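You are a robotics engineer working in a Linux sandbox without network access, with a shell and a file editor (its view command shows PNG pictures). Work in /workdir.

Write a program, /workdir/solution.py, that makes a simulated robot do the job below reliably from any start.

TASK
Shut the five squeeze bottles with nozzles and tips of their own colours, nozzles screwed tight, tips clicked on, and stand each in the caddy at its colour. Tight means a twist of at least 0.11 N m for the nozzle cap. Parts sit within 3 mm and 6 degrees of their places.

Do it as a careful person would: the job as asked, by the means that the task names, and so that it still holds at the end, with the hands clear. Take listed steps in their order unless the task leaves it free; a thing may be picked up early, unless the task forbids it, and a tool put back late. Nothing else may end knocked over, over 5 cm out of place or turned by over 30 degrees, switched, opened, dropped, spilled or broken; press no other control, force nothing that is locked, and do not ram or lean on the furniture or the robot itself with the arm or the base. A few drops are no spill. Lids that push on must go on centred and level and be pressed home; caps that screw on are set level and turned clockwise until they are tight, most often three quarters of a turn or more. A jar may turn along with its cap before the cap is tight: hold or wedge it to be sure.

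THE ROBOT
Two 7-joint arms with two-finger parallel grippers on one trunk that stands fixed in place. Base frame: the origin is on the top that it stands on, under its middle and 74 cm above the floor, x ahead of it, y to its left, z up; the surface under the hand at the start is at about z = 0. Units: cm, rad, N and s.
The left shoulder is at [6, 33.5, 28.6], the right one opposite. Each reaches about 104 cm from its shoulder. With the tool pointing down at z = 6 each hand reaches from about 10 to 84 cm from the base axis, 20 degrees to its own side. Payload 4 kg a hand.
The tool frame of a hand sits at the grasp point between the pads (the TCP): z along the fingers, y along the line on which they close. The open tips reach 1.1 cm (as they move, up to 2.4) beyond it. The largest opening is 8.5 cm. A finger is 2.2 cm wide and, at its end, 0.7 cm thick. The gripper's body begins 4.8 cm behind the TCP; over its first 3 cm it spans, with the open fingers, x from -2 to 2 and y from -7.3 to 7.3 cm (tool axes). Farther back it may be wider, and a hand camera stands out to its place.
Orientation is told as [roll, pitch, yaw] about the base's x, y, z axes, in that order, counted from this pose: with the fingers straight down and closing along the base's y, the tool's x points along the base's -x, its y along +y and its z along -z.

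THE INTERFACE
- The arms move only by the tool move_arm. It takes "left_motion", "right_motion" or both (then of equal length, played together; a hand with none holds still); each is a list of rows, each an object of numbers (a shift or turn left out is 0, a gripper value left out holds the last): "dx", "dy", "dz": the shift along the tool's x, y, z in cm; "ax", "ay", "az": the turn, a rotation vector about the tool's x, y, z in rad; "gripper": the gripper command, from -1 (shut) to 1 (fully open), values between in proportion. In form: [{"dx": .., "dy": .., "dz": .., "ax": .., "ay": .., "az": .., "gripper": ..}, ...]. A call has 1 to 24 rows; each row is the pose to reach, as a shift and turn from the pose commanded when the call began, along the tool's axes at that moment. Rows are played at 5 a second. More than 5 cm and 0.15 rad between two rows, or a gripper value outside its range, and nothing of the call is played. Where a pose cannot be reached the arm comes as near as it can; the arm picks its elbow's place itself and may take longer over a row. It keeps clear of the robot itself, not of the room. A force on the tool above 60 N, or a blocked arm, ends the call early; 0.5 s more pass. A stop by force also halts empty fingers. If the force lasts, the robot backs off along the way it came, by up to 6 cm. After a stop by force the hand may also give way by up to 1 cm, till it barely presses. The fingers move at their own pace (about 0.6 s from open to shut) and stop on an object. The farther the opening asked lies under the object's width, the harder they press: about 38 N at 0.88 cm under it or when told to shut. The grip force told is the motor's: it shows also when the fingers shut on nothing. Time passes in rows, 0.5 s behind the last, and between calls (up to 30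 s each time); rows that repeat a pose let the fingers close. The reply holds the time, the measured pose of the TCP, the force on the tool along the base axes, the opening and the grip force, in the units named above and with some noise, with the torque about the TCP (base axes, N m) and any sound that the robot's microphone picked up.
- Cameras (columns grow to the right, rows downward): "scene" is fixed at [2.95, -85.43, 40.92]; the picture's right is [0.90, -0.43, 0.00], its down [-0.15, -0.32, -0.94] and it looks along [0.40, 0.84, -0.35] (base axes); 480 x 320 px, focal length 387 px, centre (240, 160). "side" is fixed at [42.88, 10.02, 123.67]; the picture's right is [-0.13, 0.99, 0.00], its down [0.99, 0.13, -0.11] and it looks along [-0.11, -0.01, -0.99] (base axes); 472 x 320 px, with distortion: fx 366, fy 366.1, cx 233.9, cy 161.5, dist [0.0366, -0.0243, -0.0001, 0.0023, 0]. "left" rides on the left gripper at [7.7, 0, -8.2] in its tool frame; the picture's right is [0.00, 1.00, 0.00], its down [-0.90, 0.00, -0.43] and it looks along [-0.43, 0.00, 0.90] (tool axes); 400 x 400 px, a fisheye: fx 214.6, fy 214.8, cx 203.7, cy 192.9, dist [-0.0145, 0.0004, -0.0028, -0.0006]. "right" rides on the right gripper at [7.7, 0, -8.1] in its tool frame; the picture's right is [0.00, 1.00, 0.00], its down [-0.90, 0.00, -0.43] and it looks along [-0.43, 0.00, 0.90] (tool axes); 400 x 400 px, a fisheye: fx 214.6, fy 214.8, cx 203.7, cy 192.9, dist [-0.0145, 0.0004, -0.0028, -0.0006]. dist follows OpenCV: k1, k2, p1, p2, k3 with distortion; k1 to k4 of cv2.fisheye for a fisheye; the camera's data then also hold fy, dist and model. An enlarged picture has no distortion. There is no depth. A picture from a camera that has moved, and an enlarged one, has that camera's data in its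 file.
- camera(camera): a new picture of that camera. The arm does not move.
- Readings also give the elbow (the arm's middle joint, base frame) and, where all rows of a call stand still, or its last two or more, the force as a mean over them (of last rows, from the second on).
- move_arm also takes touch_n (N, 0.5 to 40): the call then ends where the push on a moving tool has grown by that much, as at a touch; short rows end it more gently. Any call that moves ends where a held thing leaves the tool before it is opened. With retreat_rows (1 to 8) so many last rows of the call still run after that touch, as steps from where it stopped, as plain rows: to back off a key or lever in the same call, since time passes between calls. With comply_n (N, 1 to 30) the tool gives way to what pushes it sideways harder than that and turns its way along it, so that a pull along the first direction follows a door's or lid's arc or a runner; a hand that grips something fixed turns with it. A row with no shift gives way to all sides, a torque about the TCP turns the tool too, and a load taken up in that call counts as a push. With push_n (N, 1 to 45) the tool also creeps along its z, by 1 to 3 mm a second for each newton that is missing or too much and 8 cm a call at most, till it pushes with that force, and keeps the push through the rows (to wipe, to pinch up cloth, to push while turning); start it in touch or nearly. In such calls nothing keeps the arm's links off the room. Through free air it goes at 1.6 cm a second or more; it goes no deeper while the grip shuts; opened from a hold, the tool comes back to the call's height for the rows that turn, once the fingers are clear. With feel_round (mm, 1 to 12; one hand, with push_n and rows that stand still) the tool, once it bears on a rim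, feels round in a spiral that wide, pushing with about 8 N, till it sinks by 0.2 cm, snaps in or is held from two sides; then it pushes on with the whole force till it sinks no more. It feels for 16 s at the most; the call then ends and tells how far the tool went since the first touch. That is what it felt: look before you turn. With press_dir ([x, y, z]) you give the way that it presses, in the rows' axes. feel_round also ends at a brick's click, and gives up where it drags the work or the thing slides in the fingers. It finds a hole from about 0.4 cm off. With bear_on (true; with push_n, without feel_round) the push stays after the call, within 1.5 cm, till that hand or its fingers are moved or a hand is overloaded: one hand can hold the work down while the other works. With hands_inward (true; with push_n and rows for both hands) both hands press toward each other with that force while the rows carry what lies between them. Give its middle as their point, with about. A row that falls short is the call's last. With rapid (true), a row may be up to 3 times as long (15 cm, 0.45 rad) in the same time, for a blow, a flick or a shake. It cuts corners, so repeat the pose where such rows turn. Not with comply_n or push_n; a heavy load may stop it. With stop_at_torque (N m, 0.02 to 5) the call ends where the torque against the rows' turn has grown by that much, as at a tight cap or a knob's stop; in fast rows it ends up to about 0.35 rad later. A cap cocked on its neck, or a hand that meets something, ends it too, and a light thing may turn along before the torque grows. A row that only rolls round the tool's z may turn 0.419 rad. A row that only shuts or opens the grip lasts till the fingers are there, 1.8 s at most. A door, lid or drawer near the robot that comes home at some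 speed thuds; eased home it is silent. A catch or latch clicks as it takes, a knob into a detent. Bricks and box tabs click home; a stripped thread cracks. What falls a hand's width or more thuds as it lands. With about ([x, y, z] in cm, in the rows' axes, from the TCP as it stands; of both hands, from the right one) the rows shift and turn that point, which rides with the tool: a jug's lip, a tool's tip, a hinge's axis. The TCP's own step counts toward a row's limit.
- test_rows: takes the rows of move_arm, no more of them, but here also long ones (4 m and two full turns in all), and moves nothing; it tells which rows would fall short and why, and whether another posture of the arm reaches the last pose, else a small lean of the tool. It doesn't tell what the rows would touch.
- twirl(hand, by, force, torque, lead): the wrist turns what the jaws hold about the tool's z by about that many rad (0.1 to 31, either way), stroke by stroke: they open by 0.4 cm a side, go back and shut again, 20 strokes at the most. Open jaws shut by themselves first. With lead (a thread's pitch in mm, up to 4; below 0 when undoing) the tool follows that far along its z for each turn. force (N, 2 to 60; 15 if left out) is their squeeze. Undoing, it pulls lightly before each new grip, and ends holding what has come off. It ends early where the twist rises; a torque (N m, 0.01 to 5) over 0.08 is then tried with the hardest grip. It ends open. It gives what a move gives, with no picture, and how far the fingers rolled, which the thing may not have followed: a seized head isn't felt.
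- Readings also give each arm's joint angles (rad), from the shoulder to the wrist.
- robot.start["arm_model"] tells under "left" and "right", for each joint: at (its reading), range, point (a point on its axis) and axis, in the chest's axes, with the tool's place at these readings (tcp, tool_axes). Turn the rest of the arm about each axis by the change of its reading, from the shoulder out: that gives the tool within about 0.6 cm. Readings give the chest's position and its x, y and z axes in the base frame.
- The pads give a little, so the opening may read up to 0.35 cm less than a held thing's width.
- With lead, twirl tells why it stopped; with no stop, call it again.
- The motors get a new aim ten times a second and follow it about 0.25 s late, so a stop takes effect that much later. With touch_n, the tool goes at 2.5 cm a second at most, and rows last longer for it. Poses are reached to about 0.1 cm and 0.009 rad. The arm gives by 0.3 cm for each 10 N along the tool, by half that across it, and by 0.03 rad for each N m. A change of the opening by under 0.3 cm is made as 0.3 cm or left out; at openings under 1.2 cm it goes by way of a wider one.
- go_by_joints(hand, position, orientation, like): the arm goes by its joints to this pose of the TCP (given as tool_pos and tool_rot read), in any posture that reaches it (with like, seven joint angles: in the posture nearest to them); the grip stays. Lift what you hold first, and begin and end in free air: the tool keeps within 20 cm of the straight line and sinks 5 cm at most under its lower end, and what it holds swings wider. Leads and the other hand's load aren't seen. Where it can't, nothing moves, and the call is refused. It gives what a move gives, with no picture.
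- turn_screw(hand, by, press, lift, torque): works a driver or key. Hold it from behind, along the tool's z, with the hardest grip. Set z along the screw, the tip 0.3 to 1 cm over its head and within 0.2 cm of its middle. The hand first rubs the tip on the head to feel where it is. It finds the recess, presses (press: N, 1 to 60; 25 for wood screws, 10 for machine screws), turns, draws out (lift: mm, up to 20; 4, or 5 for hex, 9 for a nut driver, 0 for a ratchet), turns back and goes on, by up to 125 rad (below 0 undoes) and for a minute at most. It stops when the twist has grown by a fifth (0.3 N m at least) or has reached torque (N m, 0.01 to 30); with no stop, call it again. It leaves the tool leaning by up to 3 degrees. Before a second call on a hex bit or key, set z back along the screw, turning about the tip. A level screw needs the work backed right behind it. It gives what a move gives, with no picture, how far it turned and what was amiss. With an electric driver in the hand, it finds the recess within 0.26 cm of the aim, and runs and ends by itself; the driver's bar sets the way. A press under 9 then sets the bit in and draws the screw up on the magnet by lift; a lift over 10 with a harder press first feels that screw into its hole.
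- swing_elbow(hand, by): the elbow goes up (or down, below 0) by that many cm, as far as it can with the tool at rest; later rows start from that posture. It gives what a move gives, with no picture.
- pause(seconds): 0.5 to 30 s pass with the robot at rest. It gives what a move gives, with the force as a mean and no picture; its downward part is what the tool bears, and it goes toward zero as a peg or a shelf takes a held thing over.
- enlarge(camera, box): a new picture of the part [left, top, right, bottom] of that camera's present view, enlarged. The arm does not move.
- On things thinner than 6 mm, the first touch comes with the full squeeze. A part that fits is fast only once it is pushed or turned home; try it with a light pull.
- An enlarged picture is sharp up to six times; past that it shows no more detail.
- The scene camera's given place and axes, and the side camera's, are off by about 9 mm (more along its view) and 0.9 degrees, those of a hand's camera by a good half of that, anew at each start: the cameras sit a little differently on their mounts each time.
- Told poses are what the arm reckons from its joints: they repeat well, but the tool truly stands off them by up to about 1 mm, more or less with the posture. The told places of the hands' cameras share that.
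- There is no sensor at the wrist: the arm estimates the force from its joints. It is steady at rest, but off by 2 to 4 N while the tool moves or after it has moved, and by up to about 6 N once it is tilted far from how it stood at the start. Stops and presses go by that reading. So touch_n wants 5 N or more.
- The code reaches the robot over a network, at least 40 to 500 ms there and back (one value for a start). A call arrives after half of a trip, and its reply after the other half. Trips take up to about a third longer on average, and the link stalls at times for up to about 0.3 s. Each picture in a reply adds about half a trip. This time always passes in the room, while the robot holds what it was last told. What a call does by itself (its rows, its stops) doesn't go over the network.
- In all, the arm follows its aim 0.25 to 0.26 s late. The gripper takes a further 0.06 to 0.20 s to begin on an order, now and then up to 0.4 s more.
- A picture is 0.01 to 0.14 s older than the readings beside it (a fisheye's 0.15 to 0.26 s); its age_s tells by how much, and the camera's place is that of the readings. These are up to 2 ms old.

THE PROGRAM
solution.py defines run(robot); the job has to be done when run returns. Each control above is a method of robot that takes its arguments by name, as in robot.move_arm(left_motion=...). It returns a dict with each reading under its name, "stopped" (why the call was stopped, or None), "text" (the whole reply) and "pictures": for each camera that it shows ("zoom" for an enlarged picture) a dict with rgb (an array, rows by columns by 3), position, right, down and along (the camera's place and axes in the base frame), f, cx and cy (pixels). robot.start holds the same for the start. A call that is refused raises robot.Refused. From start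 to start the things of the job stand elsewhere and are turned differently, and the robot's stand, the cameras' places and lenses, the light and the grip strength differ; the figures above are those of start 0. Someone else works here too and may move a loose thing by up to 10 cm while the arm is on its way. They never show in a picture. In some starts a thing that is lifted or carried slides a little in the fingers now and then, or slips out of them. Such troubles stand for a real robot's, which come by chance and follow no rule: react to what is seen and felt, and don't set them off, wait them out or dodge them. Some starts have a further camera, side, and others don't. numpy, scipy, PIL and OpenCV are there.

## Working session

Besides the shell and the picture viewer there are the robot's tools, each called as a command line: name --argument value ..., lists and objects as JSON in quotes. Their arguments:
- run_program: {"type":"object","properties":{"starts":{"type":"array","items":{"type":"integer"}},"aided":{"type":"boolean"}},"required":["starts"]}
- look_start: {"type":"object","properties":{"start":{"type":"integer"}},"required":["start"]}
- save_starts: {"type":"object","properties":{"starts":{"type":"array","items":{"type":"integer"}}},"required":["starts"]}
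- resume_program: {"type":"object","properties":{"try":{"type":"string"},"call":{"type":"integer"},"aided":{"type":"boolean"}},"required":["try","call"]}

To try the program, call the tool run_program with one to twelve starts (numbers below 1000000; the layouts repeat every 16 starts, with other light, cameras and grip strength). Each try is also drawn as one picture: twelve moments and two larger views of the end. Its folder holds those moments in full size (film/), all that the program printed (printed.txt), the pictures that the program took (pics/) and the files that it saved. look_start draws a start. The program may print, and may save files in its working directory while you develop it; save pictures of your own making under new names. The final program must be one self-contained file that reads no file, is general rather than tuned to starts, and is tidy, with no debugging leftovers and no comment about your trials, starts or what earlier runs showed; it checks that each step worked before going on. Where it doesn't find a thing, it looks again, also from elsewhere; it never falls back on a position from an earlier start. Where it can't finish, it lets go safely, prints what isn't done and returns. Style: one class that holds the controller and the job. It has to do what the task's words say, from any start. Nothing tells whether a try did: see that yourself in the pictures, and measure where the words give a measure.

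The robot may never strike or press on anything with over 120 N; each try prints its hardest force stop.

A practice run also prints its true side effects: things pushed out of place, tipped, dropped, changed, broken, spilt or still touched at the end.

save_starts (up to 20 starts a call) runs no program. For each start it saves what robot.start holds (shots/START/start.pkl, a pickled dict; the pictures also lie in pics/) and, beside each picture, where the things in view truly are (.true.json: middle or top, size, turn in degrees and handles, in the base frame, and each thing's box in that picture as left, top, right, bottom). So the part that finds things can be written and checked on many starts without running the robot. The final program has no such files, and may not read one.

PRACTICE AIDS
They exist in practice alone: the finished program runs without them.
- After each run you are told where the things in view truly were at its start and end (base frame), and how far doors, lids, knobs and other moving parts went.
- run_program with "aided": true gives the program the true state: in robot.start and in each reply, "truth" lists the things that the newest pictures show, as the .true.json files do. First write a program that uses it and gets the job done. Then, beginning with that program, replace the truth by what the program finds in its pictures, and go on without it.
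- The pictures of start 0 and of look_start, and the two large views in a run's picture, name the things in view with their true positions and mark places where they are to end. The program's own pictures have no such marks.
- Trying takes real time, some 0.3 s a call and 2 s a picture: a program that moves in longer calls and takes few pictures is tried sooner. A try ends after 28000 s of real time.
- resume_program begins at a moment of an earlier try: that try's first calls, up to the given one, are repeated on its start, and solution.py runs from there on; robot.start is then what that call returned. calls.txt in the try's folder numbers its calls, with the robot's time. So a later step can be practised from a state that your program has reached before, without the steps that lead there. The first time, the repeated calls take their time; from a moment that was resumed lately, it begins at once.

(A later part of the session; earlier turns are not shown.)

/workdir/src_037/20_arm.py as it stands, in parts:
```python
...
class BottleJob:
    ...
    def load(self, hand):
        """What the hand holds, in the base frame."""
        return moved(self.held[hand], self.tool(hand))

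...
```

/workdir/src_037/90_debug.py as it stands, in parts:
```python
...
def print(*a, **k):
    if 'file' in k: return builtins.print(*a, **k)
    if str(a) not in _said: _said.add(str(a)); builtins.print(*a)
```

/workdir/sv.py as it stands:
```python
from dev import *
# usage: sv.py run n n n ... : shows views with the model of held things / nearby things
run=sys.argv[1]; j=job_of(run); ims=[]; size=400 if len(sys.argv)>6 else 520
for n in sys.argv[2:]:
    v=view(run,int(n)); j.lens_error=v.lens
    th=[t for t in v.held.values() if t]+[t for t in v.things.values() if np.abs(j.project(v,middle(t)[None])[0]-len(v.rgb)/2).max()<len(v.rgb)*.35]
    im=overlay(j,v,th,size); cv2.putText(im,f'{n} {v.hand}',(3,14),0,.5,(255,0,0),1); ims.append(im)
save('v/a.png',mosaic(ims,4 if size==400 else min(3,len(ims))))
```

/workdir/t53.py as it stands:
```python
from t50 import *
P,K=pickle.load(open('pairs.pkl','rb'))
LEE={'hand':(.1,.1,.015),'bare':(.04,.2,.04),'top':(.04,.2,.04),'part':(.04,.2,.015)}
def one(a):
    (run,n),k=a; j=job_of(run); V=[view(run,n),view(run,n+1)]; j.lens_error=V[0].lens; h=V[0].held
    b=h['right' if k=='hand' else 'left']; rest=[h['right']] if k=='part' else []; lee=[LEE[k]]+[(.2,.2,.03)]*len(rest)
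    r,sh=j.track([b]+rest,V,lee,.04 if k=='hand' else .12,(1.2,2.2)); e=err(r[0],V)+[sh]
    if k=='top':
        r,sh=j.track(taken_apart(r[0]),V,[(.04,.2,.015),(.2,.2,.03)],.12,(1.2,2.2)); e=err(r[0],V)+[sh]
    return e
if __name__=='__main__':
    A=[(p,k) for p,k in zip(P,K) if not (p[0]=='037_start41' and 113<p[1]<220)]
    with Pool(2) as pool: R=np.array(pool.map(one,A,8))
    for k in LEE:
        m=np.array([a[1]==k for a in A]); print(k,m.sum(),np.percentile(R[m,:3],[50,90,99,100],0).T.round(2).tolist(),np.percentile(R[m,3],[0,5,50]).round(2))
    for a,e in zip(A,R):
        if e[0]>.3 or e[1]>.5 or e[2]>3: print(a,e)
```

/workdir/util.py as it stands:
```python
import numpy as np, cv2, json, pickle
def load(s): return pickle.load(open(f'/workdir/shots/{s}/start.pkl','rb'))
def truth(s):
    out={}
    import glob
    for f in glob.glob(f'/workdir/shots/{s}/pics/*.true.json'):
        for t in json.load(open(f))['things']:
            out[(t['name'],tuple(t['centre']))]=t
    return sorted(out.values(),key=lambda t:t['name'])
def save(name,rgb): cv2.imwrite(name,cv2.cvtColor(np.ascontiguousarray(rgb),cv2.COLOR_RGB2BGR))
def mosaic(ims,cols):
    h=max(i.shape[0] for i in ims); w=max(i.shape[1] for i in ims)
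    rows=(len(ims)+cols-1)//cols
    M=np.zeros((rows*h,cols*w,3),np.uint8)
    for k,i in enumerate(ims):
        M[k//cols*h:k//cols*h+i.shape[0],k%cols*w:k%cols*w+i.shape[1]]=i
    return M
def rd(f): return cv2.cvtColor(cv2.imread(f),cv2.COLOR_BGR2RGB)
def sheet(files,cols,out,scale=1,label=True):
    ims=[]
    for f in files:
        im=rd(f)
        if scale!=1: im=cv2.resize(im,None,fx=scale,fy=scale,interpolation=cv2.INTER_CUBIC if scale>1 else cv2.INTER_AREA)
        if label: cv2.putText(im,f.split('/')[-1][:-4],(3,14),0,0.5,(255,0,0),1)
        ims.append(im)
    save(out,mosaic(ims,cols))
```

```bash
cd /workdir && f() { sed -n "$2" runs/$1/log.txt | grep -vE '   travel |make_way|  found|fit v| way ' | sed -E 's/ +/ /g; s/\[ /[/g' | cut -c1-210; echo ------; }; f 037_start25 615,640p; f 037_start41 843,880p; f 037_start14 800,835p
```

```text
1582s #1071 choose_grasp -> {hand=right pose=<[38.11 -1.95 2.83] x[0.62 -0.61 -0.5 ] z[-0.36 0.35 -0.87]> width=1.30 cost=2.44 opening=1.90}
1592s #1078 examine -> t:pink [37.29 -1.08 0.65] [0.71 -0.71 0. ] err [-0.03 -0.05 0.05] tilt 90
1594s #1081 examine -> t:pink [37.31 -1.08 0.65] [0.71 -0.71 0. ] err [-0.02 -0.05 0.05] tilt 90
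1594s #1081 choose_grasp -> {hand=right pose=<[38.16 -1.93 2.83] x[0.61 -0.61 -0.5 ] z[-0.35 0.35 -0.87]> width=1.30 cost=2.34 opening=1.90}
1595s #1082 feel -> 0.08
1599s #1083 close_on -> False
!! SETBACK the right hand did not get the pink tip
1600s #1084 recover the right hand did not get the pink tip
1603s #1086 take_stock [37.31 -1.08 0.65]
1649s #1131 find_caddy -> {pose=<[30.68 13.99 0. ] x[0. -1. 0.] z[0. 0. 1.]> slots={'pink': np.float64(-2.0), 'yellow': np.float64(-1.0), 'orange': np.float64(0.0), 'teal': np.float64(1.0), 'purple': np.float64
1649s #1131 mount [tip, 12.55], pink
1649s #1131 choose_grasp -> {hand=right pose=<[38.34 6.75 2.83] x[-0.86 -0.07 0.5 ] z[-0.5 -0.04 -0.87]> width=1.30 cost=2.73 opening=2.90}
1666s #1136 examine -> t:pink [37.14 6.62 0.65] [1. 0.09 0. ] err [0.09 -0.1 0.05] tilt 90
1668s #1139 examine -> t:pink [37.15 6.62 0.65] [1. 0.09 0. ] err [0.1 -0.1 0.05] tilt 90
1668s #1139 choose_grasp -> {hand=right pose=<[38.35 6.73 2.83] x[-0.86 -0.07 0.5 ] z[-0.5 -0.04 -0.87]> width=1.30 cost=1.98 opening=2.90}
1670s #1140 feel -> 0.08
------
2293s #1440 choose_grasp -> {hand=right pose=<[58.27 -9.65 2.67] x[-0.4 -0.58 -0.71] z[0.4 0.58 -0.71]> width=1.94 cost=4.82 opening=3.54}
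2308s #1448 examine -> t:orange [58.9 -8.09 0.65] [-0.04 -1. 0. ] err [0.06 -0.04 -0.05] tilt 90
2312s #1451 examine -> t:orange [58.9 -8.08 0.65] [-0.04 -1. 0. ] err [0.06 -0.03 -0.05] tilt 90
2312s #1451 choose_grasp -> {hand=right pose=<[58.37 -9.73 2.67] x[-0.38 -0.6 -0.71] z[0.38 0.6 -0.71]> width=1.94 cost=4.61 opening=3.54}
2313s #1452 feel -> 0.05
2317s #1453 close_on -> False
!! SETBACK the right hand did not get the orange tip
2318s #1454 recover the right hand did not get the orange tip
2321s #1456 take_stock [58.9 -8.08 0.65]
2395s #1504 find_caddy -> {pose=<[30.7 14.02 0. ] x[0.01 -1. 0. ] z[0. 0. 1.]> slots={'pink': np.float64(-2.0), 'yellow': np.float64(-1.0), 'orange': np.float64(0.0), 'teal': np.float64(1.0), 'purple': np.float
2395s #1504 mount [tip, 12.55], orange
2395s #1504 choose_grasp -> {hand=right pose=<[54.04 -15.28 2.8 ] x[-0.74 -0.62 -0.26] z[0.2 0.16 -0.97]> width=1.30 cost=0.77 opening=2.90}
2406s #1509 examine -> t:orange [55.21 -14.42 0.65] [-0.78 -0.63 0. ] err [0.07 -0.02 0.05] tilt 90
2409s #1512 examine -> t:orange [55.21 -14.42 0.65] [-0.78 -0.63 0. ] err [0.07 -0.01 0.05] tilt 90
2409s #1512 choose_grasp -> {hand=right pose=<[54.05 -15.34 2.8 ] x[-0.75 -0.6 -0.26] z[0.2 0.16 -0.97]> width=1.30 cost=0.61 opening=2.90}
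2411s #1513 feel -> 0.03
2414s #1514 close_on -> True
2435s #1528 fit_to_both -> [b:orange [30.93 -10.48 17.67] [0. 0.04 1. ] [9.65] err [0.04 -0.04 0.07] tilt 1, t:orange [30.94 -9.63 32.83] [0.01 0.05 1. ] err [-0.05 0.02 -0.02] tilt 3]
2443s #1536 fit_to_both -> [b:orange [30.93 -10.45 17.65] [-0. 0.04 1. ] [9.65] err [0.02 -0.03 0.04] tilt 1, t:orange [30.93 -9.88 31.88] [0.01 0.05 1. ] err [-0.07 0.07 -0.07] tilt 3]
2443s #1536 feel -> 0.12
2452s #1539 set_aside 
------
#1401 !! the yellow nozzle slipped out of the right hand
!! SETBACK the yellow nozzle slipped out of the right hand
2038s #1401 recover the yellow nozzle slipped out of the right hand
2040s #1403 mount [nozzle, 10.25], yellow
2042s #1405 search [nozzle, yellow]
2062s #1427 choose_grasp -> None
2062s #1427 rearrange [right], [nozzle, yellow], 
2062s #1427 choose_grasp -> {hand=right pose=<[27.39 -51.92 2.75] x[0.93 -0.28 -0.26] z[-0.25 0.07 -0.97]> width=2.80 cost=0.86 opening=4.40}
2071s #1432 examine -> n:yellow [27.78 -52.58 2.04] [-0.84 0.26 -0.47] err [-0.5 1.25 0.2 ] tilt 112
2074s #1435 examine -> n:yellow [27.8 -52.58 2.05] [-0.85 0.24 -0.47] err [-0.49 1.2 0.2 ] tilt 112
2074s #1435 choose_grasp -> {hand=right pose=<[27.32 -52.44 2.75] x[0.93 -0.26 -0.26] z[-0.25 0.07 -0.97]> width=2.80 cost=0.78 opening=4.40}
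2077s #1437 feel -> 0.11
2080s #1438 close_on -> False
!! SETBACK the right hand did not get the yellow nozzle
2082s #1439 recover the right hand did not get the yellow nozzle
2085s #1441 take_stock [27.8 -52.58 2.05]
2130s #1487 find_caddy -> {pose=<[36.74 8.17 0. ] x[0.07 -1. 0. ] z[0. 0. 1.]> slots={'pink': np.float64(-2.0), 'yellow': np.float64(-1.0), 'orange': np.float64(0.0), 'teal': np.float64(1.0), 'purple': np.float
2130s #1487 mount [nozzle, 10.25], yellow
2130s #1487 choose_grasp -> None
2130s #1487 rearrange [right], [nozzle, yellow], 
2130s #1487 choose_grasp -> {hand=right pose=<[27.32 -52.44 2.75] x[-0.93 0.26 0.26] z[-0.25 0.07 -0.97]> width=2.80 cost=1.14 opening=4.40}
2145s #1493 examine -> None
2145s #1493 search [nozzle, yellow]
------
```

```bash
cd /workdir && export OMP_NUM_THREADS=1 OPENBLAS_NUM_THREADS=1; sed -n 835,875p runs/037_start14/log.txt | grep -vE '   travel |make_way| way ' | sed -E 's/ +/ /g; s/\[ /[/g' | cut -c1-170 | head -24; python - <<'E'
import pickle,glob,re,numpy as np
from dev import *
for n in range(225,275):
    try: d=pickle.load(open(f'runs/037_start14/views/{n}.pkl','rb'))
    except Exception: break
    u=[(u['centre'],u['tilt']) for u in d['truth'] if u['name']=='nozzle cap' and u['centre'][1]<-45]
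    if u: print(n,d['f'],u)
E
```

```text
2145s #1493 search [nozzle, yellow]
 found n:yellow [27.64 -51.72 1.82] [-0.38 -0.86 -0.34] 
2163s #1515 choose_grasp -> {hand=right pose=<[27.01 -53.16 2.79] x[-0.35 -0.79 -0.5 ] z[0.2 0.46 -0.87]> width=2.80 cost=0.98 opening=4.40}
2172s #1520 examine -> n:yellow [27.54 -51.67 1.85] [-0.34 -0.87 -0.36] err [-0.04 -0.11 0.22] tilt 110
2174s #1523 examine -> n:yellow [27.53 -51.69 1.82] [-0.35 -0.88 -0.33] err [-0.06 -0.14 0.25] tilt 110
2174s #1523 choose_grasp -> {hand=right pose=<[26.95 -53.15 2.79] x[-0.32 -0.81 -0.5 ] z[0.18 0.47 -0.87]> width=2.80 cost=0.95 opening=4.40}
2178s #1526 feel -> 0.08
2181s #1527 close_on -> True
 fit v273 share 0.63 n moved [-0.01 -0. -0.07] 0.7deg
2185s #1531 put_down right, False, 
2185s #1531 choose_grasp -> {hand=right pose=<[22.14 3.65 2.55] x[-0.38 0.92 0. ] z[0. -0. -1.]> width=2.80 cost=0.93 opening=4.40}
 fit v274 share 0.77 n moved [-0.03 -0.03 -0.03] 0.4deg
2199s #1537 feel -> 0.05
2202s #1538 feel -> 1.33
2204s #1539 release right, 9
2207s #1541 mount [nozzle, 10.25], yellow
2207s #1541 choose_grasp -> {hand=right pose=<[22.14 3.67 2.55] x[-0.38 0.93 0. ] z[0. -0. -1.]> width=2.80 cost=0.34 opening=4.40}
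2213s #1546 examine -> n:yellow [22.62 2.72 1.4 ] [-0.39 0.92 0. ] err [-0.05 -0.04 0. ] tilt 90
2216s #1549 examine -> n:yellow [22.63 2.73 1.4 ] [-0.39 0.92 0. ] err [-0.04 -0.03 0. ] tilt 90
2216s #1549 choose_grasp -> {hand=right pose=<[22.29 3.53 2.55] x[-0.39 0.92 0. ] z[0. -0. -1.]> width=2.80 cost=0.21 opening=4.40}
2218s #1550 feel -> 0.06
2222s #1551 close_on -> True
 fit v277 share 0.72 n moved [-0. 0.01 -0.01] 0.4deg
 fit v279 share 0.71 b moved [0.02 0.01 -0.03] 0.4deg n moved [0.09 -0.02 0.02] 2.3deg
255 201.3 [([26.6, -53.3, 0.9], 112)]
256 500.0 [([26.6, -53.3, 0.9], 112)]
257 500.0 [([26.6, -53.3, 0.9], 112)]
258 500.0 [([26.6, -53.3, 0.9], 112)]
259 967.4 [([26.6, -53.3, 0.9], 112)]
260 679.7 [([26.6, -53.3, 0.9], 112)]
261 500.0 [([26.9, -53.3, 0.9], 110)]
262 500.0 [([26.9, -53.3, 0.9], 110)]
263 500.0 [([26.9, -53.3, 0.9], 110)]
264 500.0 [([26.9, -53.3, 0.9], 110)]
265 500.0 [([26.9, -53.3, 0.9], 110)]
266 500.0 [([26.9, -53.3, 0.9], 110)]
267 960.2 [([26.9, -53.3, 0.9], 110)]
268 500.0 [([26.9, -53.3, 0.9], 110)]
269 500.0 [([26.9, -53.3, 0.9], 110)]
270 500.0 [([26.9, -53.3, 0.9], 110)]
271 968.8 [([26.9, -53.3, 0.9], 110)]
272 679.0 [([26.9, -53.3, 0.9], 110)]
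273 518.4 [([26.8, -53.4, 4.9], 110)]
```

```bash
cd /workdir && export OMP_NUM_THREADS=1 OPENBLAS_NUM_THREADS=1; python sv.py 037_start14 256 259 260 271 272; cat o53.txt
```

```text
(no output)
```

View /workdir/v/a.png

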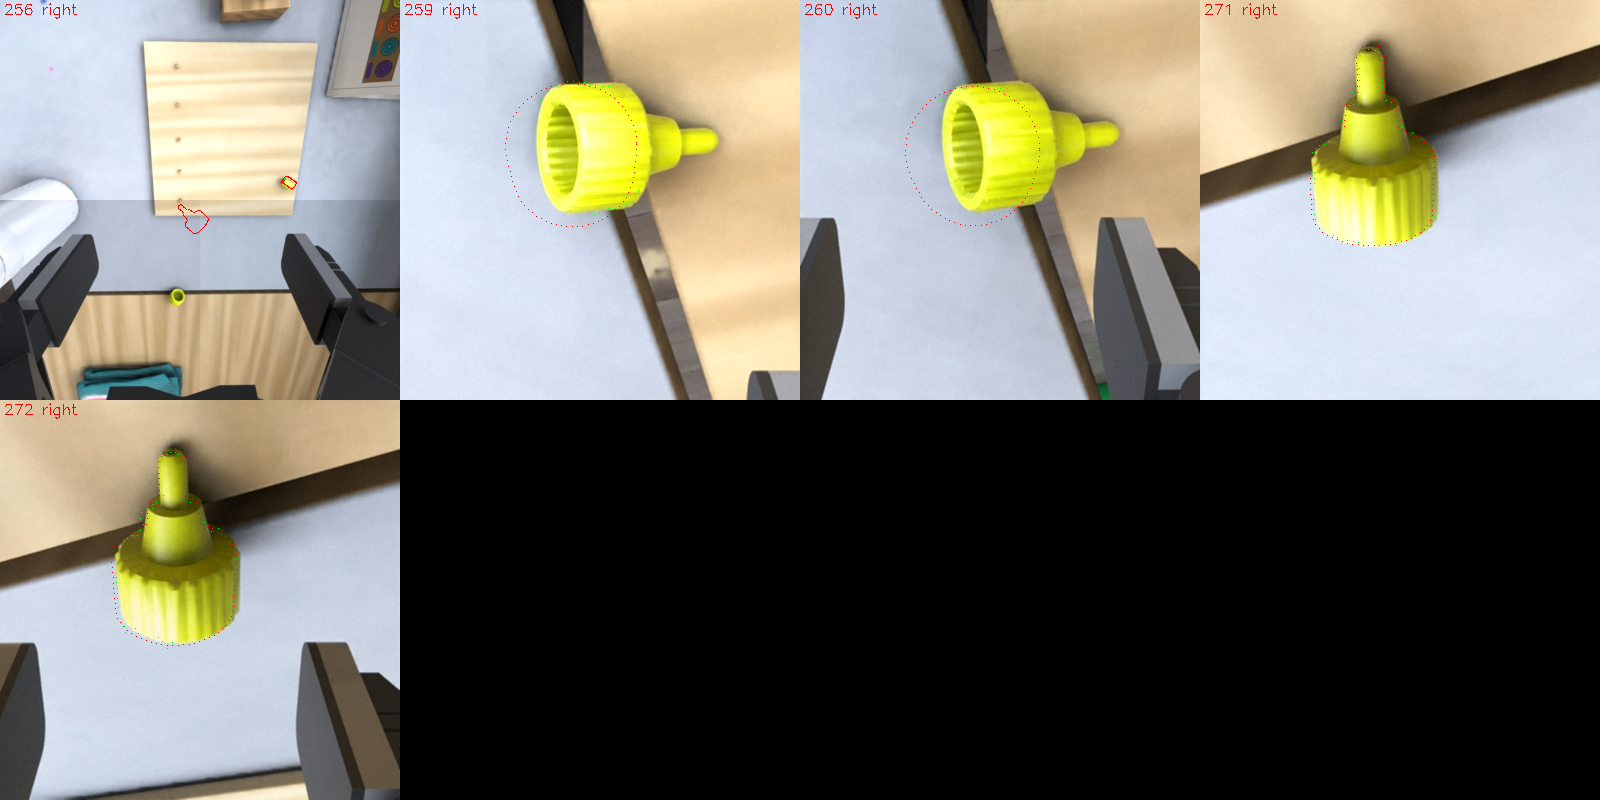

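```bash
cd /workdir && for i in $(seq 56); do pgrep -f t53.py >/dev/null || break; sleep 10; done; cat o53.txt
```

```text
(no output)
```

```bash
cd /workdir && for i in $(seq 56); do pgrep -f "python t53.py" >/dev/null || break; sleep 10; done; cat o53.txt; ps aux | grep t53 | head -4
```

```text
agent    10702  0.0  0.0   4320  2656 ?        S    15:27   0:00 grep t53
```

```bash
cd /workdir && for i in $(seq 56); do kill -0 10348 2>/dev/null || break; sleep 10; done; cat o53.txt
```

```text
(no output)
```

```bash
cd /workdir && for i in $(seq 56); do kill -0 10348 2>/dev/null || break; sleep 10; done; cat o53.txt
```

```text
hand 206 [[0.09, 0.15, 0.19, 0.21], [0.14, 0.26, 0.32, 0.33], [0.37, 0.8, 1.26, 3.26]] [0.6  0.69 0.8 ]
bare 106 [[0.07, 0.13, 0.2, 0.21], [0.13, 0.26, 0.31, 0.32], [0.53, 1.23, 1.75, 2.03]] [0.58 0.66 0.8 ]
top 607 [[0.06, 0.11, 0.16, 0.17], [0.11, 0.25, 0.38, 0.46], [0.4, 0.95, 1.54, 2.11]] [0.59 0.71 0.84]
part 489 [[0.07, 0.13, 0.2, 0.26], [0.14, 0.25, 0.35, 0.39], [0.48, 1.23, 2.53, 5.77]] [0.64 0.69 0.78]
(('033_start9', 71), 'hand') [0.19 0.11 3.26 0.72]
(('037_start25', 77), 'part') [0.15 0.27 3.12 0.77]
(('037_start41', 269), 'part') [0.24 0.29 5.43 0.71]
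(('037_start41', 271), 'part') [0.22 0.24 5.77 0.72]
```

```bash
cd /workdir && export OMP_NUM_THREADS=1 OPENBLAS_NUM_THREADS=1; python dry.py 9 & python dry.py 3; wait; cat src/[0-8]*.py > solution.py && python -m py_compile solution.py && rm -rf src_038 && cp -r src src_038 && grep -nE "truth|pickle|open\(|print\(|debug|TODO" solution.py; wc solution.py; md5sum solution.py; df -h /workdir | tail -1
```

```text
033_start9 None cpu 34 gap 2.6 {'direct': 123, 'park': 24, 'via': 3} pu/te/or/pi/ye R:t-orange R:b-pink R:b-yellow | OK
033_start3 None cpu 40 gap 2.3 {'direct': 152, 'park': 26, 'via': 1} te/or/pu/pi/ye R:t-teal R:b-orange R:b-purple R:b-pink R:n-yellow R:t-yellow | OK
2002:                print(f'{colour}: {setback}')
2023:            print(f'stopped: {trouble}')
2026:        print('not done: ' + ', '.join(undone) if undone else 'all five bottles are shut and stand in the caddy')
  2049  12785 110678 solution.py
fed3b24dd4f1af85f2d1bf9bbf3fce19  solution.py
/dev/vda        252G   23G   59G  29% /
```

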